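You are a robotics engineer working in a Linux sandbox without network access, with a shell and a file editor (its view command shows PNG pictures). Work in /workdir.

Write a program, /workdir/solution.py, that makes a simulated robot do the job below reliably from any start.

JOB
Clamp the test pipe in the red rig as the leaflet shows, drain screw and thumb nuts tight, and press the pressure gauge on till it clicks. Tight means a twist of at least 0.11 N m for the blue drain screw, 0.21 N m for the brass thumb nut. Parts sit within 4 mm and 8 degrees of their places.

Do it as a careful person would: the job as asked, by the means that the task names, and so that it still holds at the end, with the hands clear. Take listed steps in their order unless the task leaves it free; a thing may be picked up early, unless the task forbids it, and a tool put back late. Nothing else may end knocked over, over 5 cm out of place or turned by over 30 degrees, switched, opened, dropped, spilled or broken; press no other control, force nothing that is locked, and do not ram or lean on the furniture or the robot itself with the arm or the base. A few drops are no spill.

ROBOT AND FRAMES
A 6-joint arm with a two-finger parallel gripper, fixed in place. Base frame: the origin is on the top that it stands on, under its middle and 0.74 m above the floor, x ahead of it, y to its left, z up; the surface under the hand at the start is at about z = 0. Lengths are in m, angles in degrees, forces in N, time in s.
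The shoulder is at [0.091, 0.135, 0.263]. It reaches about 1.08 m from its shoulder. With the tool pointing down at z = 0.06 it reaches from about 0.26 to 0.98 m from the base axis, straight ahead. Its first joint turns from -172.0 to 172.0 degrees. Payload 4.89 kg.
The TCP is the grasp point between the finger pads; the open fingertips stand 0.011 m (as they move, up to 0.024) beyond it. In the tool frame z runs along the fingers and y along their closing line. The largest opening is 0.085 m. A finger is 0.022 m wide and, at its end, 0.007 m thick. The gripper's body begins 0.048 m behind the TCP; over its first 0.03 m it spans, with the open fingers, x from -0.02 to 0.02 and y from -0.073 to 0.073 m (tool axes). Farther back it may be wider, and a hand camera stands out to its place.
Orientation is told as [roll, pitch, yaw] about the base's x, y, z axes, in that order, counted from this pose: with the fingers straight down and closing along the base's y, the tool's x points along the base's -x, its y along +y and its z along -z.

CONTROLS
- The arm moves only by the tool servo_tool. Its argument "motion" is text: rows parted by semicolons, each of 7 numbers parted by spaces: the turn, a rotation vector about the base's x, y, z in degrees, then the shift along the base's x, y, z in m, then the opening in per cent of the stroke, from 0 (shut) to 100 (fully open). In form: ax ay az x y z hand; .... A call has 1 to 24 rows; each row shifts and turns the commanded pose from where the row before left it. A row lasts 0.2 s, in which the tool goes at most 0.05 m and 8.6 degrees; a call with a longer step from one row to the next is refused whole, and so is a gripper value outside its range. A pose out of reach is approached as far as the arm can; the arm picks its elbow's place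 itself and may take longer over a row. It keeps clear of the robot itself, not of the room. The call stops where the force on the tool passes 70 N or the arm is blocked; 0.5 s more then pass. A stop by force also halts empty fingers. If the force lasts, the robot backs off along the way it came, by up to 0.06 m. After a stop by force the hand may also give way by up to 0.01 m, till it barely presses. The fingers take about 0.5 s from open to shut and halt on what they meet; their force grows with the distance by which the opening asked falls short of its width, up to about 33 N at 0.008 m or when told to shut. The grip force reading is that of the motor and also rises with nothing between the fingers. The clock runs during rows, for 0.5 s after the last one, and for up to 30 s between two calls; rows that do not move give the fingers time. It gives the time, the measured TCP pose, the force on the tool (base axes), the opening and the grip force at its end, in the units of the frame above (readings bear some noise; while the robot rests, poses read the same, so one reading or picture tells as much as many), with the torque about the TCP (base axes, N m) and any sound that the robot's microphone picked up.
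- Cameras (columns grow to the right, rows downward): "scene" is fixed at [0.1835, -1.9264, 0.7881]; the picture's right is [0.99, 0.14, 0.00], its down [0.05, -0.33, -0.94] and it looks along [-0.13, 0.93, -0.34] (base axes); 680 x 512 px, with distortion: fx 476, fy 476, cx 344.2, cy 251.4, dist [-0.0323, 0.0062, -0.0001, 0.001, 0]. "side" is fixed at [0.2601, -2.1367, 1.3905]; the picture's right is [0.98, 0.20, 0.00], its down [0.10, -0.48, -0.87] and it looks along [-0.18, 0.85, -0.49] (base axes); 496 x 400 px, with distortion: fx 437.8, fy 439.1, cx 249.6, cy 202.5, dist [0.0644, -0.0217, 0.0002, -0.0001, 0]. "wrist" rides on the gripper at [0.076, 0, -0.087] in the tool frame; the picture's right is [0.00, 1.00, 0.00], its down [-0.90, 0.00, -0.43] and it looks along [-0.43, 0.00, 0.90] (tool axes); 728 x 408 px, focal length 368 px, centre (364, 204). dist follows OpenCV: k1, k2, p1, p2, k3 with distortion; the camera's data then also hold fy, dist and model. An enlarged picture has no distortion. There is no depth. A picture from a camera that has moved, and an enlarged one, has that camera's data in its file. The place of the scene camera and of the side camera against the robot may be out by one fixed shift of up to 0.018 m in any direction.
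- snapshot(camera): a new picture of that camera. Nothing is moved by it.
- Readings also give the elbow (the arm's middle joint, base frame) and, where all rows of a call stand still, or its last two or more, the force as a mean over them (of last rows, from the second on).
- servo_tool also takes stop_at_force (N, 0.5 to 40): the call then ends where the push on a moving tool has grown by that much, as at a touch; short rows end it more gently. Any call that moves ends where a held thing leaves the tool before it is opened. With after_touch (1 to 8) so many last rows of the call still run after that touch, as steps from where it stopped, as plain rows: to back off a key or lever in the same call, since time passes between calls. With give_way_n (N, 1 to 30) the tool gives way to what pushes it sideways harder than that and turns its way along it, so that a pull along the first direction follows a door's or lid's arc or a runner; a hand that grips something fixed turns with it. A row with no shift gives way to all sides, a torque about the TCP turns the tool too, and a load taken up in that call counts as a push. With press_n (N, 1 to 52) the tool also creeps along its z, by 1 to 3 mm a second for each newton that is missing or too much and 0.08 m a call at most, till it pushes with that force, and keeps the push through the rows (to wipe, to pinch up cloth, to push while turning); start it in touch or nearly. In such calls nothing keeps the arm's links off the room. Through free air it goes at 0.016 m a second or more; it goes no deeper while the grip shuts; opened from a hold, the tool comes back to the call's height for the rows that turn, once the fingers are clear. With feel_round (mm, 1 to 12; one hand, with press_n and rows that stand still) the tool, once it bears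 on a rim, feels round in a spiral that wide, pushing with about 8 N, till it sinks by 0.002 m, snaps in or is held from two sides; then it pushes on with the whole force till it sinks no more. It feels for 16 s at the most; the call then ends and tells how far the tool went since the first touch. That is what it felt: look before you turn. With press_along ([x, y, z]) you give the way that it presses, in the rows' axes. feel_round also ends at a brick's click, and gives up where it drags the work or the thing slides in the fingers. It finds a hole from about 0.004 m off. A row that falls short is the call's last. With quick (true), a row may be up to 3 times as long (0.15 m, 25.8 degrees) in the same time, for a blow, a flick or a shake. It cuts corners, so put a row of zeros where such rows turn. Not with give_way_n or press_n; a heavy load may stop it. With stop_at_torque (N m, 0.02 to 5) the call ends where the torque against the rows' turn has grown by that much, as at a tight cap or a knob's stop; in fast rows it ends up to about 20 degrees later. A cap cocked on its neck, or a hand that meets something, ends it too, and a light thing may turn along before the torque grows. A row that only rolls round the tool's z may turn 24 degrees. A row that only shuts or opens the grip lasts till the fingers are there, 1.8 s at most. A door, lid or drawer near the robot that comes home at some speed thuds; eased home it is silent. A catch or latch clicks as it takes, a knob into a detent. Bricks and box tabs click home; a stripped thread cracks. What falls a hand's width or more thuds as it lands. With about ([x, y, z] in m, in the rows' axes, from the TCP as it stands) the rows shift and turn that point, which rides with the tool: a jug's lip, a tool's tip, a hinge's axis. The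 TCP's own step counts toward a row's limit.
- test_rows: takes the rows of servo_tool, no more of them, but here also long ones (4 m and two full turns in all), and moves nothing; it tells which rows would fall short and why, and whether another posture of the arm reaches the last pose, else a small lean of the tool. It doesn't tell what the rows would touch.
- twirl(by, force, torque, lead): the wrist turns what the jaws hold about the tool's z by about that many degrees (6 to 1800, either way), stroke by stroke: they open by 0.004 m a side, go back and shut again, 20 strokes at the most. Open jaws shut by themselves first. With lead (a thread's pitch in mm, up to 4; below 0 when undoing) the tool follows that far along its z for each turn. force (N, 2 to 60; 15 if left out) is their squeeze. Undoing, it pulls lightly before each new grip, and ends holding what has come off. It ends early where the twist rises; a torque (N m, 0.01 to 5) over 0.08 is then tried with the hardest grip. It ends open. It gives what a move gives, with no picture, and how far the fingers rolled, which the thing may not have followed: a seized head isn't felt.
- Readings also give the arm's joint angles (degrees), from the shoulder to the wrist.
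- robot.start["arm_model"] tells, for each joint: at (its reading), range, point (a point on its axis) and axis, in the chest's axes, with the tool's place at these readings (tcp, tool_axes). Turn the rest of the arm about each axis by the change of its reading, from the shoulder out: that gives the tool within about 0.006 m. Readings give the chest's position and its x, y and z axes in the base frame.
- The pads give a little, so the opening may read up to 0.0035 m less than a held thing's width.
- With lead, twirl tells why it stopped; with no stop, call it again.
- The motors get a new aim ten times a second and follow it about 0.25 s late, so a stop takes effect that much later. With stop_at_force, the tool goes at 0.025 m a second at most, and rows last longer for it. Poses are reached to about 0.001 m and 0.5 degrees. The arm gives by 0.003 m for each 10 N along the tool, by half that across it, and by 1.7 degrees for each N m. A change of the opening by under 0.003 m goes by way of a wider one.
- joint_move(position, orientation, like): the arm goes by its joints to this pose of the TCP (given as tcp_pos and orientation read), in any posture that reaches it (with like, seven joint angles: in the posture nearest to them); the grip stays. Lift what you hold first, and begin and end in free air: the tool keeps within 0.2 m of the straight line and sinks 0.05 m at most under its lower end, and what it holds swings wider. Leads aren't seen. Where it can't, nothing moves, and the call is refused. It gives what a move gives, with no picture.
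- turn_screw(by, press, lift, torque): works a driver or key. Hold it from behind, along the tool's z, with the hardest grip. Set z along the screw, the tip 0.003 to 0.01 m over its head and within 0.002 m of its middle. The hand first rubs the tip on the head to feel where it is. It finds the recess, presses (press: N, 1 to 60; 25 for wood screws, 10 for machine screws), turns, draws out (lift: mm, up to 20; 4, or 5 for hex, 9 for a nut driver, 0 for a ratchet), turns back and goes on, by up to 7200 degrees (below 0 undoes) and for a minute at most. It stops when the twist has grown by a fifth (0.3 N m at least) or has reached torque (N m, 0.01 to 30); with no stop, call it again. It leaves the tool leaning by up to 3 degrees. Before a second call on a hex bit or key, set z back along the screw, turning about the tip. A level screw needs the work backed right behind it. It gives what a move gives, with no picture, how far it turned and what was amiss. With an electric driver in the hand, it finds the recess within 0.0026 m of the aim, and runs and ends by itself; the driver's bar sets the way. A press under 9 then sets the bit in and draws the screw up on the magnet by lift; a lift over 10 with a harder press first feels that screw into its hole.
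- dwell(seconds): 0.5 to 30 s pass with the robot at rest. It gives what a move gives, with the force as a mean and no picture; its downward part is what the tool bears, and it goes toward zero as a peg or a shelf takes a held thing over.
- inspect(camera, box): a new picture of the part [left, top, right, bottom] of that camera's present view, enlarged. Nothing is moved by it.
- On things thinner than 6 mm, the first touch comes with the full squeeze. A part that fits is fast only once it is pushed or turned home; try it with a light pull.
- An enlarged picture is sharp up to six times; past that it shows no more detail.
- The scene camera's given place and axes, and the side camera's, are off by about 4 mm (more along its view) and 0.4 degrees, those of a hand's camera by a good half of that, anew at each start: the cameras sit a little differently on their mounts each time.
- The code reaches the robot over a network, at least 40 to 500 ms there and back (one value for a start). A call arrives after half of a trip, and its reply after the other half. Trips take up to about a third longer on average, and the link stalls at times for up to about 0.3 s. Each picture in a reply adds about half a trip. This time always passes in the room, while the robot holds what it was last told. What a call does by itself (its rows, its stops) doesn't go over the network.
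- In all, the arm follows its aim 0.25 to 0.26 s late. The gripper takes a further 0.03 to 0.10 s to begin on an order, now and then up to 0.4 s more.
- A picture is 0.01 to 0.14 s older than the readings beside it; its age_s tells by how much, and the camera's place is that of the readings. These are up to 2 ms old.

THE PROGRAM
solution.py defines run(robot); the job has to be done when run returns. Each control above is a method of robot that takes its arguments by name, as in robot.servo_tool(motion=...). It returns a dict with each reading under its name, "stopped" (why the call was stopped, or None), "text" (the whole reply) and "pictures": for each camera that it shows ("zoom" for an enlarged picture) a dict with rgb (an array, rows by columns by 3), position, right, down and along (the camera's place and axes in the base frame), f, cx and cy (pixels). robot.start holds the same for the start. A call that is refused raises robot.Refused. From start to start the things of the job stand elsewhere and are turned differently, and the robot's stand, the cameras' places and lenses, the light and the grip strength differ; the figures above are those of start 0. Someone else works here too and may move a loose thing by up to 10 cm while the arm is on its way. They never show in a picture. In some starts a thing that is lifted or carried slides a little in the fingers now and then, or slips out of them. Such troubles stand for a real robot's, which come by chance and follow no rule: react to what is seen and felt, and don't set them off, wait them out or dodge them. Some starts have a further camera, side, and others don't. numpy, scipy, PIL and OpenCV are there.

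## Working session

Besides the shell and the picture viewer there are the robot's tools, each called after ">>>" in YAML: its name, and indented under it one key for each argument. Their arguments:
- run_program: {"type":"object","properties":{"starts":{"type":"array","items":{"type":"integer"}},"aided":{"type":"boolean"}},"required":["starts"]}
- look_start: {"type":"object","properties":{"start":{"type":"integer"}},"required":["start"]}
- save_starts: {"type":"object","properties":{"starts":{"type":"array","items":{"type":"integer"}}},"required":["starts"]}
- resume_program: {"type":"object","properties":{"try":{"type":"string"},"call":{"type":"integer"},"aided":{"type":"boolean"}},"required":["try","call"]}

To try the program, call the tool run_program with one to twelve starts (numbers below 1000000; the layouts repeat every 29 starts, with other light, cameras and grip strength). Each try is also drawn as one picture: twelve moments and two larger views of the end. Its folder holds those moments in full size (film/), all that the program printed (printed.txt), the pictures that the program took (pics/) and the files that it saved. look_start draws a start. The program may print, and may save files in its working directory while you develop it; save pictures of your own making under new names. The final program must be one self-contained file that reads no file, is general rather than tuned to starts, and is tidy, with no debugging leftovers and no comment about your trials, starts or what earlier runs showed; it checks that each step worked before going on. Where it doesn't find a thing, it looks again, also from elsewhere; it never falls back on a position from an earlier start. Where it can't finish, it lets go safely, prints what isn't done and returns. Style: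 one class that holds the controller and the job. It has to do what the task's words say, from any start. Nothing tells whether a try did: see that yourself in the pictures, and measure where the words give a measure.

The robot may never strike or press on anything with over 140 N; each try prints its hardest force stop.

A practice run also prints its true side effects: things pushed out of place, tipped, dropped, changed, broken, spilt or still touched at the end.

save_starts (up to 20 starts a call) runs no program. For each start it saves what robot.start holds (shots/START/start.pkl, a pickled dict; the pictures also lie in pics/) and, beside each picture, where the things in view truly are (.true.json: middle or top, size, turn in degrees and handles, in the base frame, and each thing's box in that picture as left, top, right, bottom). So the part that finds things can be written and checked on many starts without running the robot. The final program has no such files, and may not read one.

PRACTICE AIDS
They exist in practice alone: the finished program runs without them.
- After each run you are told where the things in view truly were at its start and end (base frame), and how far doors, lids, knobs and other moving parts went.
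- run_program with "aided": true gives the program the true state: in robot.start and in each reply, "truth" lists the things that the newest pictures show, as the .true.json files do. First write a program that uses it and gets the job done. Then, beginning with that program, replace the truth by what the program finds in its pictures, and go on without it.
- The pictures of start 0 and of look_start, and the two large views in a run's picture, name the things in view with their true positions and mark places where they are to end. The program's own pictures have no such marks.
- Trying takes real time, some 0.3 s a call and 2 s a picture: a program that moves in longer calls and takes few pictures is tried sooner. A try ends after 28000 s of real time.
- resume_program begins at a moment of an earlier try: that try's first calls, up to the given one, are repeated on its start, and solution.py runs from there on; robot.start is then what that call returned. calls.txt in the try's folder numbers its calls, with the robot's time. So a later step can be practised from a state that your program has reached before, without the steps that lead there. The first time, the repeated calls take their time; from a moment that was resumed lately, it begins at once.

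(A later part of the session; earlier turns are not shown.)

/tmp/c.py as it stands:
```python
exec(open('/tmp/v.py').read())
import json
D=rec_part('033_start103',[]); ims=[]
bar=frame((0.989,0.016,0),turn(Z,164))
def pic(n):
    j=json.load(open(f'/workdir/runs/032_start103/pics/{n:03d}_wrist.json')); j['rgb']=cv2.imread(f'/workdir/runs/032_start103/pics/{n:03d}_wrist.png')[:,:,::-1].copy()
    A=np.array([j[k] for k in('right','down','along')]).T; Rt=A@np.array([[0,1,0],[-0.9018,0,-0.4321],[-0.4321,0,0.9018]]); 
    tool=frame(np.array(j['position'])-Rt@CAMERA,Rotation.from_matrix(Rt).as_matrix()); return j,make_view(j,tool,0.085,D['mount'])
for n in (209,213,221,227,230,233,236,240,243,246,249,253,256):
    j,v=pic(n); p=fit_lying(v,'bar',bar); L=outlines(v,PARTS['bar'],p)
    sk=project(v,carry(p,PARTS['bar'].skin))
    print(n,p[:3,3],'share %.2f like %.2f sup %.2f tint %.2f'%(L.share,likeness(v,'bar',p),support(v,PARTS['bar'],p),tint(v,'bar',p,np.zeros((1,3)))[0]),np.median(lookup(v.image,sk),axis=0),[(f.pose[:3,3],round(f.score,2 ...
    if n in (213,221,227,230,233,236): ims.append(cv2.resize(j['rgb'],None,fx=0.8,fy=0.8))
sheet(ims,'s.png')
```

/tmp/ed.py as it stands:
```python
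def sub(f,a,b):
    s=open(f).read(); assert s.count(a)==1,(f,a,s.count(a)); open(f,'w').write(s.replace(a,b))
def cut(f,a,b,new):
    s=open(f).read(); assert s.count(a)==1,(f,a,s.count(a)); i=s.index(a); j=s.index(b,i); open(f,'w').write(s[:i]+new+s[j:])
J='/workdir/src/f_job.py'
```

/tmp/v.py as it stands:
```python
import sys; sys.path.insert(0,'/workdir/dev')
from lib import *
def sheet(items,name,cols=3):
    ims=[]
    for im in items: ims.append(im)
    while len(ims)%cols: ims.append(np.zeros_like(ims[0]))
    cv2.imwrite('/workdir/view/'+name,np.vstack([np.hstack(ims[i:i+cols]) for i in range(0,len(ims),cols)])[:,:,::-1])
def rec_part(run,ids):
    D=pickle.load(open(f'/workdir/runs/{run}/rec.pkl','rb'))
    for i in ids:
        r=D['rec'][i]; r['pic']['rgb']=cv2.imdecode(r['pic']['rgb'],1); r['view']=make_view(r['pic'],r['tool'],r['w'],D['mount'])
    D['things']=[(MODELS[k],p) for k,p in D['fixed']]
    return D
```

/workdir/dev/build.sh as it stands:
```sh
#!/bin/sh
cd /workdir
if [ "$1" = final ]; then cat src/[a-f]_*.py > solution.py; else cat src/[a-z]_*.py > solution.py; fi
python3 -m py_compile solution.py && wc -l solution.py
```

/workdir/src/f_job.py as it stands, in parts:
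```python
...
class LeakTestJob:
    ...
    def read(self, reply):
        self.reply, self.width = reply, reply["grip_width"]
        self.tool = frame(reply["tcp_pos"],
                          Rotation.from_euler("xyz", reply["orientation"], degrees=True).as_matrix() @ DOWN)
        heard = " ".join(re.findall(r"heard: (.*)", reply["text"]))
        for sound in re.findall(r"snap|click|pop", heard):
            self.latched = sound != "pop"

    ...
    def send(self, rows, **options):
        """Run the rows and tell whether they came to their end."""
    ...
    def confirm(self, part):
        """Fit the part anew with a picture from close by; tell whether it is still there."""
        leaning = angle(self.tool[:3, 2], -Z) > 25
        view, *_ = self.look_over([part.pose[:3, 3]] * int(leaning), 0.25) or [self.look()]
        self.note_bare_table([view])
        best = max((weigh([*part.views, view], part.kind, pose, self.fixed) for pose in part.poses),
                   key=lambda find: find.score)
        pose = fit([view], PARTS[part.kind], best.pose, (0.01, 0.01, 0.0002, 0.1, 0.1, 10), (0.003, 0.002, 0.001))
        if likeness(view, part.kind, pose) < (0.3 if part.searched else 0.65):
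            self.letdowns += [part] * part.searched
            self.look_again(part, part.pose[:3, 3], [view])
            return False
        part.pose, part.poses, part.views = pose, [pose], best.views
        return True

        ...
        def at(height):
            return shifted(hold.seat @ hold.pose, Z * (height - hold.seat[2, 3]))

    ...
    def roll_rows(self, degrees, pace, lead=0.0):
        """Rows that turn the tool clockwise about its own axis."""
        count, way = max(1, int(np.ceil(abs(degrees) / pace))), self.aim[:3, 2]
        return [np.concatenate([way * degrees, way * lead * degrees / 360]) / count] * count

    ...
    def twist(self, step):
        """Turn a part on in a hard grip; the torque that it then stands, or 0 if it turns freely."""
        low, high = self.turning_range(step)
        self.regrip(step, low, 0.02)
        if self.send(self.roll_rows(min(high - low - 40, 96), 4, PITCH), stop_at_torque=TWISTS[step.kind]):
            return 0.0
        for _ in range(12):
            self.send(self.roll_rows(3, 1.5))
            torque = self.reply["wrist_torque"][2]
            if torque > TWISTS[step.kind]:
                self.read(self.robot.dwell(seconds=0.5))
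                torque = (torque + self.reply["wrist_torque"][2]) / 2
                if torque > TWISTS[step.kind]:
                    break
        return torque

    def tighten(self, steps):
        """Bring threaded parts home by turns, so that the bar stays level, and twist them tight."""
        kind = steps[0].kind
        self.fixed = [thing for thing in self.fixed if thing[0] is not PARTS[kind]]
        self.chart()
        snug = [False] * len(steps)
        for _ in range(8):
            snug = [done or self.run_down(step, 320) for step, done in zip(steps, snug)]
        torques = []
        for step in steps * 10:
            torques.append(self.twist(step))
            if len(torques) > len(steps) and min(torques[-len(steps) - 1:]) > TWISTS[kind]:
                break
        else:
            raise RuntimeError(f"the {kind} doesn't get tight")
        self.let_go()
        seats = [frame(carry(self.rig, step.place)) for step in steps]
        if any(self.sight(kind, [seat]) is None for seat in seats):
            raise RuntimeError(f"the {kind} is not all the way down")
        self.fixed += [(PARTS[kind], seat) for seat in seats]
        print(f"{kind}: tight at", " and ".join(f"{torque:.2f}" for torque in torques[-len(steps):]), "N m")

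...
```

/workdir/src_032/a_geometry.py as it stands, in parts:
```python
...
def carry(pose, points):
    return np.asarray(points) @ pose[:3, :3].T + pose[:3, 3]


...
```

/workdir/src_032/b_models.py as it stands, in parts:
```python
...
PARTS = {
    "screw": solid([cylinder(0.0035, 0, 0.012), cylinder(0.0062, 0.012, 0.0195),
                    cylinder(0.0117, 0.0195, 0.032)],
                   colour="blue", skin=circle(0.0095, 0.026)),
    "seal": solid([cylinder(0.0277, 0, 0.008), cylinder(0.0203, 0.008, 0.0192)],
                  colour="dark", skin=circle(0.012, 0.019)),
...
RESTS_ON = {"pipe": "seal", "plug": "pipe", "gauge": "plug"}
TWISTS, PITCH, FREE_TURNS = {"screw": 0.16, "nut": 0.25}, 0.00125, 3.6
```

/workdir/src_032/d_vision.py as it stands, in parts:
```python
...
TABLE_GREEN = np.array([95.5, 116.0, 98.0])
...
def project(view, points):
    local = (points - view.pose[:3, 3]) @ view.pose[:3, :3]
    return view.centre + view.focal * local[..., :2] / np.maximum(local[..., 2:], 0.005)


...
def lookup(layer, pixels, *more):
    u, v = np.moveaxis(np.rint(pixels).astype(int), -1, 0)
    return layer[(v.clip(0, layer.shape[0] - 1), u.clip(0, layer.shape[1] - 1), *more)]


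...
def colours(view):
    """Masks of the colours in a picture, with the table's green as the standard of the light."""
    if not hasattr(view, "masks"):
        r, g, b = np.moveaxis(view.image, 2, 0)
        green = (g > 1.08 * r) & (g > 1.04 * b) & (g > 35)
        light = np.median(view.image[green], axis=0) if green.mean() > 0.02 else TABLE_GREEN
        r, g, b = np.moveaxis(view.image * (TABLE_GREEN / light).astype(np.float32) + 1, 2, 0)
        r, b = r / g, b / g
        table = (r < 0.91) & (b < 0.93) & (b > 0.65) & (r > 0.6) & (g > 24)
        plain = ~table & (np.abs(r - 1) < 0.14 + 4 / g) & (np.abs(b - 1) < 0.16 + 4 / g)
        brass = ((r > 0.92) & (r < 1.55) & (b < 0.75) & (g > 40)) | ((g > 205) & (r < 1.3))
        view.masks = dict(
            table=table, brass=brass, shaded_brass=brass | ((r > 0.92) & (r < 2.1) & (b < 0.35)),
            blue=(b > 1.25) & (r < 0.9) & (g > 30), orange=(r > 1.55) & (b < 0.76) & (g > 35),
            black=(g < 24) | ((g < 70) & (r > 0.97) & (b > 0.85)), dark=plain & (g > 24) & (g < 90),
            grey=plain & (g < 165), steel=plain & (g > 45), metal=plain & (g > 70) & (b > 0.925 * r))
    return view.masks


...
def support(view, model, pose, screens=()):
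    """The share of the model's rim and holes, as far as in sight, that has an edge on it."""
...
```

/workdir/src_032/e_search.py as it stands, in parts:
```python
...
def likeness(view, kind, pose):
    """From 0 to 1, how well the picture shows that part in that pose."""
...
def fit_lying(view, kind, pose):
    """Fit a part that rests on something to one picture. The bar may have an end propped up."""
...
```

View /workdir/view/s.png

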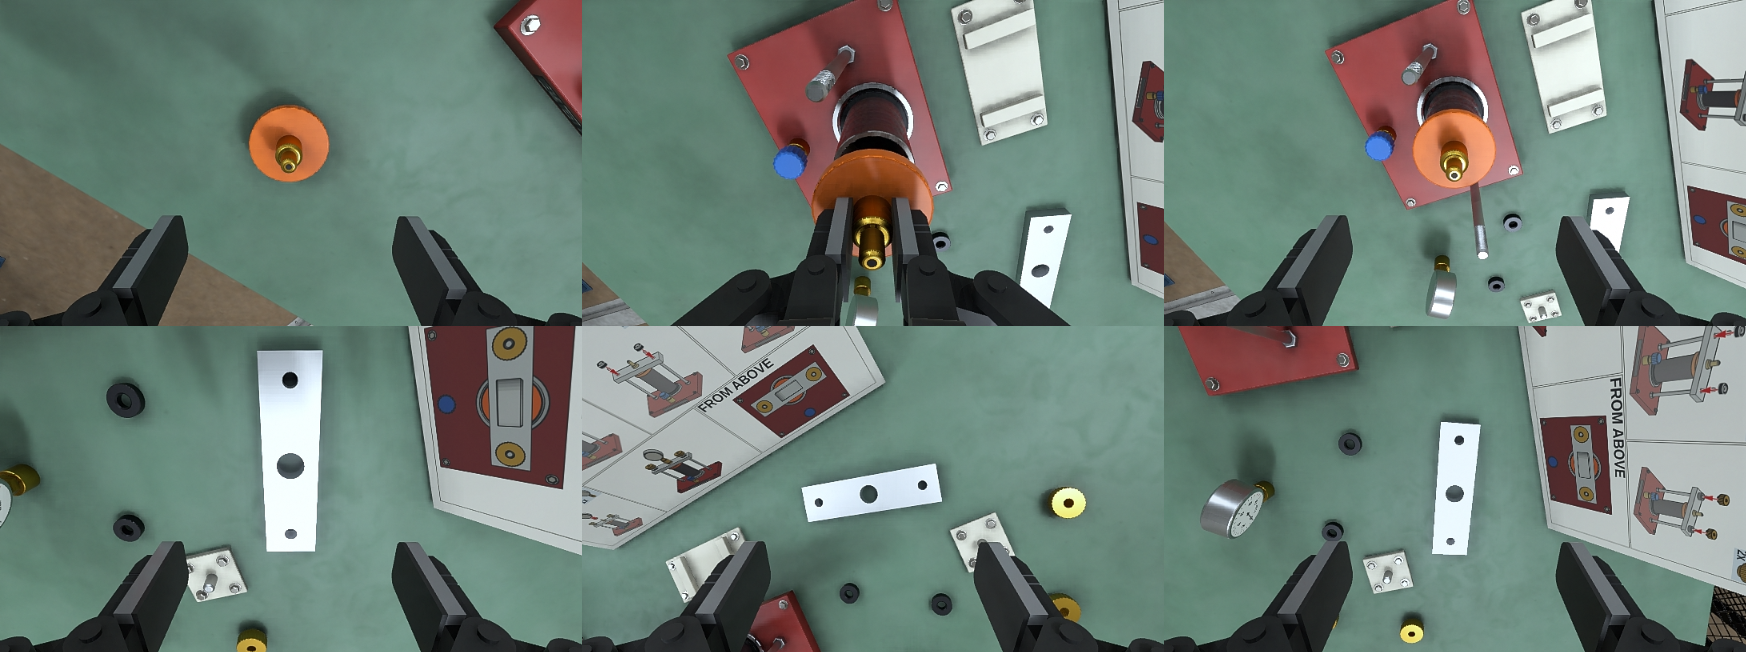

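```bash
cd /workdir && export OMP_NUM_THREADS=1 OPENBLAS_NUM_THREADS=1 && sed -i 's/bar=frame((0.989,0.016,0),turn(Z,164))/bar=frame((0.899,0.006,0),turn(Z,165))/; s/for n in (209.*/for n in (230,233,240,243,249,256,631):/' /tmp/c.py && cat >> /tmp/c.py <<'E'
for n in (230,240):
    j,v=pic(n); p=fit_lying(v,'bar',bar); sk=project(v,carry(p,PARTS['bar'].skin))
    r,g,b=np.moveaxis(v.image,2,0); green=(g>1.08*r)&(g>1.04*b)&(g>35); light=np.median(v.image[green],axis=0); print('light',light)
    c=lookup(v.image,sk); print(c.astype(int)[:8].tolist()); c=c*TABLE_GREEN/light+1; print(np.c_[c[:,0]/c[:,1],c[:,2]/c[:,1],c[:,1]][:8].round(2).tolist())
E
python3 /tmp/c.py | sed 's/np.float64//g'
```

```text
230 [0.899  0.0059 0.0004] share 1.00 like 0.19 sup 1.00 tint 0.19 [245.5332 254.6726 254.7506] []
233 [ 0.8989  0.0059 -0.0001] share 1.00 like 1.00 sup 1.00 tint 1.00 [220.2068 235.0667 249.8964] [(array([ 0.8989,  0.0059, -0.0001]), (1.0))]
240 [0.899  0.006  0.0004] share 1.00 like 0.25 sup 1.00 tint 0.25 [246.0307 254.743  254.8285] []
243 [ 0.8991  0.0058 -0.    ] share 1.00 like 1.00 sup 1.00 tint 1.00 [196.6647 210.3708 223.1981] [(array([0.8991, 0.0058, 0.    ]), (1.0))]
249 [0.8987 0.0057 0.0001] share 1.00 like 0.25 sup 1.00 tint 0.25 [238.8961 252.1287 254.4469] []
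256 [0.8986 0.0058 0.0006] share 1.00 like 0.00 sup 1.00 tint 0.00 [253.1045 254.7747 254.8496] []
631 [ 0.8817 -0.005   0.0174] share 0.60 like 0.00 sup 0.18 tint 0.00 [33.777  37.442  39.1962] []
light [102.6031 135.5566 122.6967]
[[248, 254, 254], [246, 254, 254], [246, 254, 254], [245, 254, 254], [245, 254, 254], [245, 254, 254], [239, 254, 254], [213, 228, 243]]
[[1.06, 0.93, 219.03], [1.05, 0.93, 218.93], [1.05, 0.93, 218.93], [1.05, 0.94, 218.72], [1.05, 0.93, 218.93], [1.05, 0.93, 219.07], [1.02, 0.93, 218.84], [1.02, 0.99, 196.37]]
light [102.5139 135.5636 122.7297]
[[248, 254, 254], [247, 254, 254], [247, 254, 254], [246, 254, 254], [246, 254, 254], [245, 254, 254], [233, 250, 254], [207, 222, 236]]
[[1.06, 0.93, 218.97], [1.06, 0.93, 219.1], [1.06, 0.93, 218.99], [1.05, 0.93, 219.16], [1.05, 0.93, 219.16], [1.05, 0.93, 218.49], [1.02, 0.95, 215.15], [1.01, 0.99, 191.37]]
```

```bash
cd /workdir && for s in 100 101 102 103 104 105 106 107 108 109; do echo -n "$s:$(ls runs/032_start$s/pics | grep -c wrist.png) "; done; echo; python3 - <<'E'
exec(open('/tmp/ed.py').read())
import glob
def find(t): return [f for f in glob.glob('/workdir/src/[a-f]*.py') if t in open(f).read()][0]
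a='''        brass = ((r > 0.92) & (r < 1.55) & (b < 0.75) & (g > 40)) | ((g > 205) & (r < 1.3))
'''
sub(find(a),a,'''        glare = (view.image.max(axis=2) > 248) & (view.image.min(axis=2) > 190)
        brass = ((r > 0.92) & (r < 1.55) & (b < 0.75) & (g > 40)) | ((g > 205) & (r < 1.3)) | glare
''')
a='''            grey=plain & (g < 165), steel=plain & (g > 45), metal=plain & (g > 70) & (b > 0.925 * r))
'''
sub(find(a),a,'''            grey=plain & (g < 165), steel=(plain & (g > 45)) | glare,
            metal=(plain & (g > 70) & (b > 0.925 * r)) | glare)
''')
sub(J,'''        if likeness(view, part.kind, pose) < (0.3 if part.searched else 0.65):
''','''        same_shape = part.searched and support(view, PARTS[part.kind], pose) > 0.9
        if not same_shape and likeness(view, part.kind, pose) < (0.3 if part.searched else 0.65):
''')
cut(J,'''        for _ in range(12):
            self.send(self.roll_rows(3, 1.5))''','''    def tighten''','''        readings = [0.0]
        for _ in range(12):
            self.send(self.roll_rows(3, 1.5))
            readings.append(self.reply["wrist_torque"][2])
            if readings[-1] > TWISTS[step.kind]:
                self.read(self.robot.dwell(seconds=0.5))
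                readings.append(self.reply["wrist_torque"][2])
            torque = np.mean(sorted(readings)[-2:])
            if torque > TWISTS[step.kind]:
                break
        return torque

''')
sub(J,'''        torques = []
        for step in steps * 10:
            torques.append(self.twist(step))
            if len(torques) > len(steps) and min(torques[-len(steps) - 1:]) > TWISTS[kind]:
                break
        else:
            raise RuntimeError(f"the {kind} doesn't get tight")
''','''        torques = [0.0] * (len(steps) + 1)
        for step in steps * 10:
            torques = [*torques[1:], self.twist(step)]
            if min(torques) > TWISTS[kind]:
                break
        if min(torques) < TIGHT[kind] + 0.015:
            raise RuntimeError(f"the {kind} doesn't get tight")
''')
sub(J,'''for torque in torques[-len(steps):]), "N m")''','''for torque in torques[1:]), "N m")''')
a='''TWISTS, PITCH, FREE_TURNS = {"screw": 0.16, "nut": 0.25}, 0.00125, 3.6
'''
sub(find(a),a,'''# The twists (N m) that count as tight, and those that are aimed at.
TIGHT, TWISTS = {"screw": 0.11, "nut": 0.21}, {"screw": 0.16, "nut": 0.25}
PITCH, FREE_TURNS = 0.00125, 3.6
''')
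E
grep -n -A48 "def twist" src/f_job.py; cat dev/t7.py | head -40
```

```text
100:51 101:46 102:50 103:174 104:48 105:54 106:43 107:44 108:46 109:46 
698:    def twist(self, step):
699-        """Turn a part on in a hard grip; the torque that it then stands, or 0 if it turns freely."""
700-        low, high = self.turning_range(step)
701-        self.regrip(step, low, 0.02)
702-        if self.send(self.roll_rows(min(high - low - 40, 96), 4, PITCH), stop_at_torque=TWISTS[step.kind]):
703-            return 0.0
704-        readings = [0.0]
705-        for _ in range(12):
706-            self.send(self.roll_rows(3, 1.5))
707-            readings.append(self.reply["wrist_torque"][2])
708-            if readings[-1] > TWISTS[step.kind]:
709-                self.read(self.robot.dwell(seconds=0.5))
710-                readings.append(self.reply["wrist_torque"][2])
711-            torque = np.mean(sorted(readings)[-2:])
712-            if torque > TWISTS[step.kind]:
713-                break
714-        return torque
715-
716-    def tighten(self, steps):
717-        """Bring threaded parts home by turns, so that the bar stays level, and twist them tight."""
718-        kind = steps[0].kind
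719-        self.fixed = [thing for thing in self.fixed if thing[0] is not PARTS[kind]]
720-        self.chart()
721-        snug = [False] * len(steps)
722-        for _ in range(8):
723-            snug = [done or self.run_down(step, 320) for step, done in zip(steps, snug)]
724-        torques = [0.0] * (len(steps) + 1)
725-        for step in steps * 10:
726-            torques = [*torques[1:], self.twist(step)]
727-            if min(torques) > TWISTS[kind]:
728-                break
729-        if min(torques) < TIGHT[kind] + 0.015:
730-            raise RuntimeError(f"the {kind} doesn't get tight")
731-        self.let_go()
732-        seats = [frame(carry(self.rig, step.place)) for step in steps]
733-        if any(self.sight(kind, [seat]) is None for seat in seats):
734-            raise RuntimeError(f"the {kind} is not all the way down")
735-        self.fixed += [(PARTS[kind], seat) for seat in seats]
736-        print(f"{kind}: tight at", " and ".join(f"{torque:.2f}" for torque in torques[1:]), "N m")
737-
738-    # ------------------------------------------------------------ the whole job
739-
740-    def insist(self, action, *arguments, tries=8):
741-        """Do something anew when it goes amiss, so many times at most."""
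742-        for tries_left in reversed(range(tries)):
743-            try:
744-                return action(*arguments)
745-            except TROUBLES as trouble:
746-                if not tries_left or self.reply["t"] > PATIENCE:
from lib import *
RG=pickle.load(open('/workdir/data/rigs.pkl','rb'))
for s in map(int,sys.argv[1:]):
    log,T=load(s); rig,mount=RG[s]; V=views_of(log,mount); t0=time.time()
    leaf=pickle.load(open(f'/workdir/data/surv{s}.pkl','rb'))[0]; out=[]
    for k in PARTS:
        F=parts_in(V[:7],k,[(RIG,rig),(LEAFLET,leaf)],False)
        tp=[true_pose(t) for t in T if KIND[t['name']]==k]; o=''
        for f in F[:len(tp)+2]:
            e=min(np.linalg.norm(f.pose[:3,3]-p[:3,3]) for p in tp)
            o+=('+' if e<0.012 else '-')+'%.0f'%(100*f.score)+('(%.0f)'%(e*1e3) if 0.0025<e<0.012 else '')
        out.append(k+o)
    print(s,' '.join(out),'%.0fs'%(time.time()-t0),flush=True)
```

```bash
cd /workdir && export OMP_NUM_THREADS=1 OPENBLAS_NUM_THREADS=1 && python3 - <<'E'
exec(open('/tmp/ed.py').read())
sub(J,'''        if self.send(self.roll_rows(min(high - low - 40, 96), 4, PITCH), stop_at_torque=TWISTS[step.kind]):
''','''        stroke = self.roll_rows(min(high - low - 40, 96), 4, PITCH)
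        if self.send(stroke, stop_at_torque=0.8 * TWISTS[step.kind]):
''')
E
nproc; ls data | grep surv | sed 's/surv//; s/.pkl//' | sort -n | tr '\n' ' '; python3 /tmp/c.py | sed 's/np.float64//g' | head -6; ls data | grep surv | sed 's/surv//; s/.pkl//' | sort -n | timeout 550 xargs -P 3 -n 4 python3 dev/t7.py
```

```text
1
0 1 2 4 5 6 8 11 12 14 15 16 17 18 21 27 230 [0.899  0.0059 0.0004] share 1.00 like 1.00 sup 1.00 tint 1.00 [245.5332 254.6726 254.7506] [(array([0.899 , 0.0059, 0.0004]), (1.0))]
233 [ 0.8989  0.0059 -0.0001] share 1.00 like 1.00 sup 1.00 tint 1.00 [220.2068 235.0667 249.8964] [(array([ 0.8989,  0.0059, -0.0001]), (1.0))]
240 [0.899  0.006  0.0004] share 1.00 like 1.00 sup 1.00 tint 1.00 [246.0307 254.743  254.8285] [(array([0.899 , 0.006 , 0.0004]), (1.0))]
243 [ 0.8991  0.0058 -0.    ] share 1.00 like 1.00 sup 1.00 tint 1.00 [196.6647 210.3708 223.1981] [(array([0.8991, 0.0058, 0.    ]), (1.0))]
249 [0.8987 0.0057 0.0001] share 1.00 like 1.00 sup 1.00 tint 1.00 [238.8961 252.1287 254.4469] [(array([0.8986, 0.0057, 0.0001]), (1.0))]
256 [0.8986 0.0058 0.0006] share 1.00 like 1.00 sup 1.00 tint 1.00 [253.1045 254.7747 254.8496] [(array([0.8986, 0.0058, 0.0006]), (1.0))]
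5 screw+59 seal+86 pipe+72 plug+68 bar+85 washer+83+82 nut+84+75 gauge 20s
0 screw+54 seal+68 pipe+78 plug+63 bar+79 washer+86+82 nut+67+62 gauge+80 24s
12 screw+54 seal+83 pipe+59 plug+52 bar+83 washer+78+72 nut+79+70 gauge+72 26s
6 screw+54 seal+86 pipe+75 plug+69 bar+74 washer+81+76 nut+81+75 gauge+58 17s
1 screw+61 seal+85 pipe+77 plug+59 bar+73-28 washer+84+79 nut+86+81 gauge 27s
14 screw+65 seal+84 pipe+66 plug+71 bar+61 washer+68+54 nut+69+69 gauge+59 26s
8 screw+55 seal+80 pipe+73 plug+71 bar+86 washer+85+79 nut+70+61 gauge+58 24s
15 screw+68 seal+81 pipe+47 plug+68 bar+86 washer+78+58 nut+84+83 gauge+67 19s
2 screw+73 seal+82 pipe+81 plug+66 bar+71-31-29 washer+86+82 nut+83+69 gauge+71 23s
11 screw+51 seal+87 pipe+50 plug+68 bar+80 washer+77+73 nut+82+81 gauge+69 18s
16 screw+62 seal+76 pipe+77 plug+60 bar+77 washer+83+75 nut+74+59 gauge+52 21s
17 screw+63 seal+83 pipe+53 plug+62 bar+82 washer+86+75 nut+81+31 gauge+47 15s
4 screw+47 seal+89 pipe+73 plug+69 bar+85 washer+86 nut+50+43 gauge+57 22s
18 screw+70 seal+88 pipe plug+59 bar+64 washer+75+72 nut+79+61 gauge+69 12s
21 screw+64 seal+82 pipe+50 plug+56 bar+69(3) washer+70 nut+79+75 gauge+66 13s
27 screw+73 seal+86 pipe+71 plug+66 bar+81-37 washer+87+59 nut+81+54 gauge+81 12s
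```

```bash
cd /workdir && dev/build.sh final && rm -rf src_034 && cp -r src src_034 && awk 'length>120' solution.py | wc -l
```

```text
1595 solution.py
0
```

>>> run_program:
  starts: [103,108,109,110,111,112,113,114,115,116]

```text
start 103: the program ran to its end; ended at 869 s after 436 calls; force stops 0; side effects: none; picture: runs/034_start103/film.png
truly, at the start (base frame, m): black seal middle [0.477, 0.056, 0.01], turned 90.0 degrees; test pipe middle [0.531, -0.12, 0.04], turned -25.0 degrees; orange plug middle [0.528, -0.341, 0.026], turned 144.0 degrees; clamp bar middle [0.898, 0.005, 0.006], turned 165.0 degrees; black washer middle [0.919, -0.137, 0.004], turned 45.0 degrees; black washer middle [0.827, -0.09, 0.004], turned 123.0 degrees; blue drain screw middle [0.404, -0.193, 0.017], turned -69.0 degrees; brass thumb nut middle [1.028, -0.179, 0.008], turned -92.0 degrees; brass thumb nut middle [1.072, -0.081, 0.008], turned -16.0 degrees; pressure gauge middle [0.858, -0.193, 0.039], turned 143.0 degrees; leaflet middle [0.748, 0.188, 0.133], turned 4.0 degrees
truly, at the end (base frame, m): black seal middle [0.67, -0.11, 0.026], turned -51.0 degrees; test pipe middle [0.671, -0.11, 0.064], turned -9.0 degrees; orange plug middle [0.671, -0.109, 0.118], turned 175.0 degrees; clamp bar middle [0.67, -0.109, 0.118], turned 180.0 degrees; black washer middle [0.612, -0.109, 0.128], turned 26.0 degrees; black washer middle [0.728, -0.11, 0.128], turned 133.0 degrees; blue drain screw middle [0.67, -0.18, 0.036], turned -163.0 degrees; brass thumb nut middle [0.612, -0.11, 0.14], turned -164.0 degrees; brass thumb nut middle [0.728, -0.11, 0.14], turned 65.0 degrees; pressure gauge middle [0.671, -0.109, 0.169], turned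 0.0 degrees; leaflet middle [0.748, 0.188, 0.133], turned 4.0 degrees
screw: tight at 0.18 N m
Trying again, as the nut has left the fingers.
nut: tight at 0.29 and 0.31 N m
The pipe is clamped and the gauge is on.

start 108: the program ran to its end; ended at 760 s after 381 calls; force stops 0; side effects: none; picture: runs/034_start108/film.png
truly, at the start (base frame, m): black seal middle [0.223, -0.544, 0.01], turned -65.0 degrees; test pipe middle [0.144, -0.248, 0.04], turned -53.0 degrees; orange plug middle [0.325, -0.296, 0.026], turned -144.0 degrees; clamp bar middle [0.652, -0.614, 0.013], turned -51.0 degrees; black washer middle [0.369, -0.212, 0.004], turned 165.0 degrees; blue drain screw middle [0.28, -0.381, 0.017], turned -145.0 degrees; brass thumb nut middle [0.47, -0.629, 0.008], turned 99.0 degrees; brass thumb nut middle [0.552, -0.541, 0.008], turned 106.0 degrees; pressure gauge middle [0.649, -0.503, 0.039], turned 150.0 degrees; leaflet middle [0.61, -0.233, 0.133], turned -45.0 degrees
truly, at the end (base frame, m): black seal middle [0.396, -0.48, 0.026], turned 138.0 degrees; test pipe middle [0.397, -0.48, 0.064], turned -22.0 degrees; orange plug middle [0.396, -0.48, 0.118], turned -151.0 degrees; clamp bar middle [0.396, -0.48, 0.118], turned -45.0 degrees; blue drain screw middle [0.347, -0.53, 0.036], turned 82.0 degrees; brass thumb nut middle [0.437, -0.522, 0.14], turned 62.0 degrees; brass thumb nut middle [0.355, -0.44, 0.14], turned -69.0 degrees; pressure gauge middle [0.396, -0.48, 0.169], turned -45.0 degrees; leaflet middle [0.61, -0.233, 0.133], turned -45.0 degrees
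screw: tight at 0.18 N m
nut: tight at 0.26 and 0.28 N m
The pipe is clamped and the gauge is on.

start 109: the program ran to its end; ended at 978 s after 497 calls; force stops 0; side effects: none; picture: runs/034_start109/film.png
truly, at the start (base frame, m): black seal middle [0.263, -0.453, 0.01], turned -44.0 degrees; test pipe middle [0.382, -0.367, 0.04], turned -116.0 degrees; orange plug middle [0.397, -0.169, 0.026], turned 117.0 degrees; clamp bar middle [0.714, -0.432, 0.006], turned 49.0 degrees; black washer middle [0.844, -0.214, 0.004], turned -25.0 degrees; black washer middle [0.596, -0.124, 0.004], turned 105.0 degrees; blue drain screw middle [0.416, -0.501, 0.017], turned -172.0 degrees; brass thumb nut middle [0.597, -0.473, 0.008], turned 126.0 degrees; brass thumb nut middle [0.898, -0.193, 0.008], turned -179.0 degrees; pressure gauge middle [0.744, -0.293, 0.039], turned 134.0 degrees; leaflet middle [0.52, 0.009, 0.133], turned 0.0 degrees
truly, at the end (base frame, m): black seal middle [0.52, -0.31, 0.026], turned -175.0 degrees; test pipe middle [0.519, -0.31, 0.064], turned -64.0 degrees; orange plug middle [0.519, -0.31, 0.118], turned 96.0 degrees; clamp bar middle [0.52, -0.31, 0.117], turned 180.0 degrees; black washer middle [0.578, -0.311, 0.127], turned -126.0 degrees; black washer middle [0.462, -0.311, 0.127], turned -20.0 degrees; blue drain screw middle [0.52, -0.38, 0.036], turned 55.0 degrees; brass thumb nut middle [0.462, -0.31, 0.139], turned 76.0 degrees; brass thumb nut middle [0.578, -0.31, 0.139], turned -32.0 degrees; pressure gauge middle [0.519, -0.31, 0.168], turned 0.0 degrees; leaflet middle [0.52, 0.009, 0.133], turned 0.0 degrees
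screw: tight at 0.32 N m
nut: tight at 0.26 and 0.27 N m
The pipe is clamped and the gauge is on.

start 110: the program ran to its end; ended at 773 s after 425 calls; force stops 0; side effects: none; picture: runs/034_start110/film.png
truly, at the start (base frame, m): black seal middle [0.504, -0.231, 0.01], turned -155.0 degrees; test pipe middle [0.348, -0.365, 0.04], turned -5.0 degrees; orange plug middle [0.46, -0.576, 0.026], turned -114.0 degrees; clamp bar middle [0.401, -0.261, 0.006], turned -40.0 degrees; black washer middle [0.597, -0.25, 0.004], turned 177.0 degrees; black washer middle [0.585, -0.363, 0.004], turned -154.0 degrees; blue drain screw middle [0.365, -0.104, 0.017], turned -109.0 degrees; brass thumb nut middle [0.66, -0.576, 0.008], turned 176.0 degrees; brass thumb nut middle [0.712, -0.467, 0.008], turned -65.0 degrees; pressure gauge middle [0.653, -0.686, 0.039], turned 75.0 degrees
truly, at the end (base frame, m): black seal middle [0.537, -0.41, 0.026], turned 0.0 degrees; test pipe middle [0.537, -0.411, 0.064], turned 44.0 degrees; orange plug middle [0.537, -0.411, 0.118], turned -99.0 degrees; clamp bar middle [0.537, -0.41, 0.117], turned -45.0 degrees; black washer middle [0.579, -0.451, 0.127], turned -154.0 degrees; black washer middle [0.496, -0.369, 0.127], turned -74.0 degrees; blue drain screw middle [0.488, -0.46, 0.036], turned -176.0 degrees; brass thumb nut middle [0.496, -0.369, 0.139], turned 112.0 degrees; brass thumb nut middle [0.578, -0.451, 0.139], turned 58.0 degrees; pressure gauge middle [0.537, -0.411, 0.168], turned -45.0 degrees; leaflet middle [0.77, -0.206, 0.133], turned -46.0 degrees
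screw: tight at 0.20 N m
nut: tight at 0.27 and 0.27 N m
The pipe is clamped and the gauge is on.

start 111: the program ran to its end; ended at 3275 s after 1788 calls; force stops 0; side effects: none; picture: runs/034_start111/film.png
truly, at the start (base frame, m): black seal middle [0.311, -0.169, 0.01], turned 81.0 degrees; test pipe middle [0.197, -0.295, 0.04], turned 4.0 degrees; orange plug middle [0.354, -0.297, 0.026], turned -16.0 degrees; clamp bar middle [0.492, -0.562, 0.006], turned 26.0 degrees; black washer middle [0.249, -0.575, 0.004], turned 88.0 degrees; black washer middle [0.33, -0.585, 0.004], turned 121.0 degrees; blue drain screw middle [0.201, -0.545, 0.017], turned 2.0 degrees; brass thumb nut middle [0.588, -0.402, 0.008], turned 55.0 degrees; brass thumb nut middle [0.55, -0.467, 0.008], turned 43.0 degrees; pressure gauge middle [0.346, -0.713, 0.039], turned -40.0 degrees; leaflet middle [0.536, -0.158, 0.133], turned -45.0 degrees
truly, at the end (base frame, m): black seal middle [0.361, -0.445, 0.026], turned -118.0 degrees; test pipe middle [0.361, -0.445, 0.064], turned 38.0 degrees; orange plug middle [0.361, -0.445, 0.118], turned -21.0 degrees; clamp bar middle [0.361, -0.446, 0.118], turned 135.0 degrees; black washer middle [0.401, -0.486, 0.128], turned 115.0 degrees; black washer middle [0.32, -0.404, 0.128], turned -4.0 degrees; blue drain screw middle [0.311, -0.495, 0.036], turned -141.0 degrees; brass thumb nut middle [0.402, -0.486, 0.14], turned 5.0 degrees; brass thumb nut middle [0.32, -0.404, 0.14], turned 48.0 degrees; pressure gauge middle [0.258, -0.501, 0.019], turned 93.0 degrees
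screw: tight at 0.18 N m
nut: tight at 0.26 and 0.50 N m
Trying again, as the gauge has left the fingers.
Trying again, as no gauge is to be found within reach.
Trying again, as no gauge is to be found within reach.
Trying again, as no gauge is to be found within reach.
Stopped, as the gauge has left the fingers. Not done: gauge.

start 112: the program ran to its end; ended at 896 s after 505 calls; force stops 0; side effects: none; picture: runs/034_start112/film.png
truly, at the start (base frame, m): black seal middle [0.621, -0.182, 0.01], turned 177.0 degrees; test pipe middle [0.328, -0.098, 0.04], turned 155.0 degrees; orange plug middle [0.421, 0.043, 0.026], turned -125.0 degrees; clamp bar middle [0.764, 0.045, 0.006], turned -49.0 degrees; black washer middle [0.514, -0.253, 0.004], turned 86.0 degrees; black washer middle [0.42, -0.07, 0.004], turned -52.0 degrees; blue drain screw middle [0.329, -0.28, 0.017], turned -173.0 degrees; brass thumb nut middle [0.81, -0.137, 0.008], turned -26.0 degrees; brass thumb nut middle [0.587, -0.268, 0.008], turned 35.0 degrees; pressure gauge middle [1.009, 0.037, 0.039], turned 120.0 degrees; leaflet middle [0.627, 0.255, 0.133], turned 0.0 degrees
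truly, at the end (base frame, m): black seal middle [0.57, -0.061, 0.026], turned 45.0 degrees; test pipe middle [0.57, -0.061, 0.064], turned -155.0 degrees; orange plug middle [0.569, -0.061, 0.118], turned -136.0 degrees; clamp bar middle [0.569, -0.06, 0.117], turned -1.0 degrees; blue drain screw middle [0.57, -0.13, 0.036], turned -33.0 degrees; brass thumb nut middle [0.628, -0.06, 0.14], turned -168.0 degrees; brass thumb nut middle [0.512, -0.06, 0.139], turned -29.0 degrees; pressure gauge middle [0.569, -0.061, 0.168], turned 1.0 degrees; leaflet middle [0.627, 0.255, 0.133], turned 0.0 degrees
screw: tight at 0.17 N m
nut: tight at 0.26 and 0.29 N m
The pipe is clamped and the gauge is on.

start 113: the program ran to its end; ended at 1160 s after 634 calls; force stops 0; side effects: none; picture: runs/034_start113/film.png
truly, at the start (base frame, m): black seal middle [0.184, -0.447, 0.01], turned 171.0 degrees; test pipe middle [0.104, -0.528, 0.04], turned 100.0 degrees; orange plug middle [0.389, -0.361, 0.026], turned -144.0 degrees; clamp bar middle [0.498, -0.841, 0.006], turned -7.0 degrees; black washer middle [0.449, -0.704, 0.004], turned -138.0 degrees; black washer middle [0.431, -0.764, 0.004], turned -89.0 degrees; blue drain screw middle [0.433, -0.508, 0.017], turned 142.0 degrees; brass thumb nut middle [0.664, -0.844, 0.008], turned 73.0 degrees; brass thumb nut middle [0.325, -0.431, 0.008], turned -27.0 degrees; pressure gauge middle [0.544, -0.595, 0.039], turned -167.0 degrees
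truly, at the end (base frame, m): black seal middle [0.396, -0.552, 0.026], turned -121.0 degrees; test pipe middle [0.395, -0.552, 0.064], turned 141.0 degrees; orange plug middle [0.396, -0.552, 0.118], turned -153.0 degrees; clamp bar middle [0.396, -0.552, 0.117], turned -45.0 degrees; black washer middle [0.436, -0.593, 0.128], turned -160.0 degrees; black washer middle [0.355, -0.511, 0.127], turned -121.0 degrees; blue drain screw middle [0.346, -0.601, 0.036], turned -13.0 degrees; brass thumb nut middle [0.437, -0.593, 0.14], turned -139.0 degrees; brass thumb nut middle [0.355, -0.511, 0.139], turned -143.0 degrees; pressure gauge middle [0.395, -0.552, 0.168], turned -45.0 degrees; leaflet middle [0.587, -0.287, 0.133], turned -44.0 degrees
screw: tight at 0.21 N m
Trying again, as the seal has left the fingers.
Trying again, as no seal is to be found within reach.
nut: tight at 0.26 and 0.28 N m
The pipe is clamped and the gauge is on.

start 114: the program ran to its end; ended at 938 s after 425 calls; force stops 0; side effects: none; picture: runs/034_start114/film.png
truly, at the start (base frame, m): black seal middle [0.535, -0.136, 0.01], turned -133.0 degrees; test pipe middle [0.421, -0.25, 0.04], turned 135.0 degrees; orange plug middle [0.412, -0.397, 0.026], turned 91.0 degrees; clamp bar middle [0.471, -0.605, 0.006], turned 13.0 degrees; black washer middle [0.813, -0.472, 0.004], turned 144.0 degrees; black washer middle [0.457, -0.346, 0.004], turned 146.0 degrees; blue drain screw middle [0.552, -0.259, 0.017], turned -9.0 degrees; brass thumb nut middle [0.821, -0.722, 0.008], turned -98.0 degrees; brass thumb nut middle [0.735, -0.401, 0.008], turned -129.0 degrees; pressure gauge middle [0.708, -0.494, 0.039], turned -136.0 degrees
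truly, at the end (base frame, m): black seal middle [0.573, -0.375, 0.026], turned 11.0 degrees; test pipe middle [0.573, -0.374, 0.064], turned -179.0 degrees; orange plug middle [0.573, -0.375, 0.118], turned 105.0 degrees; clamp bar middle [0.572, -0.375, 0.117], turned -45.0 degrees; black washer middle [0.531, -0.334, 0.127], turned 134.0 degrees; black washer middle [0.613, -0.416, 0.128], turned 142.0 degrees; blue drain screw middle [0.523, -0.424, 0.036], turned -113.0 degrees; brass thumb nut middle [0.614, -0.416, 0.14], turned -35.0 degrees; brass thumb nut middle [0.532, -0.334, 0.139], turned 154.0 degrees; pressure gauge middle [0.573, -0.375, 0.168], turned -45.0 degrees; leaflet middle [0.859, -0.226, 0.133], turned -41.0 degrees
screw: tight at 0.16 N m
nut: tight at 0.29 and 0.26 N m
The pipe is clamped and the gauge is on.

start 115: the program ran to its end; ended at 883 s after 430 calls; force stops 0; side effects: none; picture: runs/034_start115/film.png
truly, at the start (base frame, m): black seal middle [0.277, -0.453, 0.01], turned -117.0 degrees; test pipe middle [0.193, -0.5, 0.04], turned 60.0 degrees; orange plug middle [0.295, -0.189, 0.026], turned -4.0 degrees; clamp bar middle [0.561, -0.539, 0.006], turned -91.0 degrees; black washer middle [0.453, -0.782, 0.004], turned -174.0 degrees; black washer middle [0.413, -0.723, 0.004], turned -169.0 degrees; blue drain screw middle [0.151, -0.448, 0.017], turned -167.0 degrees; brass thumb nut middle [0.536, -0.762, 0.008], turned 46.0 degrees; brass thumb nut middle [0.368, -0.423, 0.008], turned 52.0 degrees; pressure gauge middle [0.683, -0.603, 0.039], turned 167.0 degrees; leaflet middle [0.621, -0.326, 0.133], turned -45.0 degrees
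truly, at the end (base frame, m): black seal middle [0.396, -0.552, 0.026], turned 129.0 degrees; test pipe middle [0.397, -0.551, 0.064], turned 87.0 degrees; orange plug middle [0.397, -0.552, 0.118], turned -10.0 degrees; clamp bar middle [0.395, -0.552, 0.117], turned -45.0 degrees; black washer middle [0.436, -0.593, 0.128], turned -179.0 degrees; black washer middle [0.354, -0.511, 0.127], turned 160.0 degrees; blue drain screw middle [0.346, -0.601, 0.036], turned 114.0 degrees; brass thumb nut middle [0.355, -0.511, 0.139], turned -111.0 degrees; brass thumb nut middle [0.437, -0.593, 0.139], turned 15.0 degrees; pressure gauge middle [0.397, -0.552, 0.168], turned -45.0 degrees; leaflet middle [0.621, -0.326, 0.133], turned -45.0 degrees
Trying again, as the screw has left the fingers.
screw: tight at 0.17 N m
Trying again, as the nut has left the fingers.
nut: tight at 0.27 and 0.36 N m
The pipe is clamped and the gauge is on.

start 116: the program ran to its end; ended at 783 s after 441 calls; force stops 0; side effects: none; picture: runs/034_start116/film.png
truly, at the start (base frame, m): black seal middle [0.482, -0.085, 0.01], turned 178.0 degrees; test pipe middle [0.278, -0.362, 0.04], turned 131.0 degrees; orange plug middle [0.398, -0.292, 0.026], turned -21.0 degrees; clamp bar middle [0.635, -0.387, 0.013], turned 168.0 degrees; black washer middle [0.485, -0.25, 0.004], turned -61.0 degrees; black washer middle [0.502, -0.174, 0.004], turned -147.0 degrees; blue drain screw middle [0.229, -0.3, 0.017], turned -132.0 degrees; brass thumb nut middle [0.768, -0.567, 0.008], turned -175.0 degrees; brass thumb nut middle [0.529, -0.561, 0.008], turned -74.0 degrees; pressure gauge middle [0.679, -0.514, 0.039], turned 79.0 degrees; leaflet middle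 [0.748, -0.231, 0.133], turned -45.0 degrees
truly, at the end (base frame, m): black seal middle [0.467, -0.411, 0.026], turned -38.0 degrees; test pipe middle [0.467, -0.411, 0.064], turned -178.0 degrees; orange plug middle [0.466, -0.41, 0.118], turned -19.0 degrees; clamp bar middle [0.466, -0.41, 0.117], turned 135.0 degrees; black washer middle [0.425, -0.369, 0.127], turned -105.0 degrees; black washer middle [0.507, -0.452, 0.128], turned -167.0 degrees; blue drain screw middle [0.417, -0.46, 0.036], turned 176.0 degrees; brass thumb nut middle [0.508, -0.451, 0.14], turned 24.0 degrees; brass thumb nut middle [0.426, -0.369, 0.139], turned 119.0 degrees; pressure gauge middle [0.466, -0.41, 0.168], turned -45.0 degrees; leaflet middle [0.748, -0.231, 0.133], turned -45.0 degrees
screw: tight at 0.21 N m
Trying again, as the washer has left the fingers.
nut: tight at 0.27 and 0.26 N m
The pipe is clamped and the gauge is on.
```

```bash
cd /workdir && export OMP_NUM_THREADS=1 OPENBLAS_NUM_THREADS=1; for s in 111 113; do ls runs/034_start$s/pics | grep wrist.png | sed 's/_wrist.png//g' | sort -n | awk '{if (NR>1 && ($1-p>4)) printf "| "; printf "%d ", $1; p=$1}' | cut -c1-1500; echo; done
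```

```text
0 3 6 8 11 13 | 19 22 26 29 | 34 | 45 | 124 127 | 138 | 143 147 | 156 | 161 164 | 173 | 179 182 | 192 | 198 201 | 211 | 216 220 | 228 | 234 237 | 246 | 270 | 280 | 373 374 378 382 385 | 396 399 402 405 408 411 415 418 421 424 427 430 | 435 438 441 444 448 451 454 457 461 | 466 469 472 475 478 482 485 488 491 494 497 500 503 507 510 514 517 521 525 528 531 535 538 541 544 547 550 553 556 559 563 566 569 572 576 579 582 585 589 592 596 599 602 605 608 611 614 617 620 624 627 630 633 636 639 642 645 648 651 655 659 662 665 669 672 675 678 682 685 688 691 695 698 701 704 707 710 713 716 719 722 725 729 732 735 739 742 746 750 753 756 759 762 766 769 772 775 778 781 784 787 790 793 796 800 803 807 810 814 817 820 823 826 829 832 835 838 841 844 848 851 854 857 860 863 866 869 872 875 879 882 885 888 | 893 896 899 902 905 908 911 914 917 920 923 926 929 932 936 939 942 945 948 951 954 958 961 964 967 971 974 977 980 984 988 991 994 997 1000 1003 1006 1009 1012 1015 1018 1021 1024 1027 1030 1033 1036 | 1041 1044 1047 1050 1054 1057 1060 1063 1066 1069 1072 1075 1078 1081 1084 1087 1091 1094 1097 1100 1103 1106 1109 1112 1115 1119 1122 1125 1128 1132 1135 1138 1141 1144 1148 1151 1154 1157 1160 1163 1166 1169 1172 1175 1178 1181 1184 1187 1190 1193 1197 1200 1203 1206 | 1211 1214 1217 1220 1224 1227 1230 1233 1236 1239 1242 1245 1248 1251 1254 1257 1260 1263 1266 1269 1273 1276 1280 1283 1286 1289 1293 1296 1299 1302 1305 1308 1311 1314 1317 1320 1323 1326 1329 1332 1336 1339 1342 13

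0 3 6 8 11 13 | 19 22 26 30 34 | 46 | 125 129 | 143 | 154 157 160 164 167 170 173 177 180 183 186 190 194 197 201 204 207 211 214 217 220 | 225 228 231 234 237 241 244 247 251 254 | 259 | 270 274 | 279 | 289 | 298 301 | 306 | 317 | 326 330 333 | 338 | 349 | 357 361 364 | 372 | 377 380 | 389 | 394 397 | 406 | 411 414 | 425 | 430 433 | 441 | 450 453 | 461 | 468 472 | 481 | 506 | 516 | 524 | 534 | 662 663 667 671 674 | 684 | 689 
```

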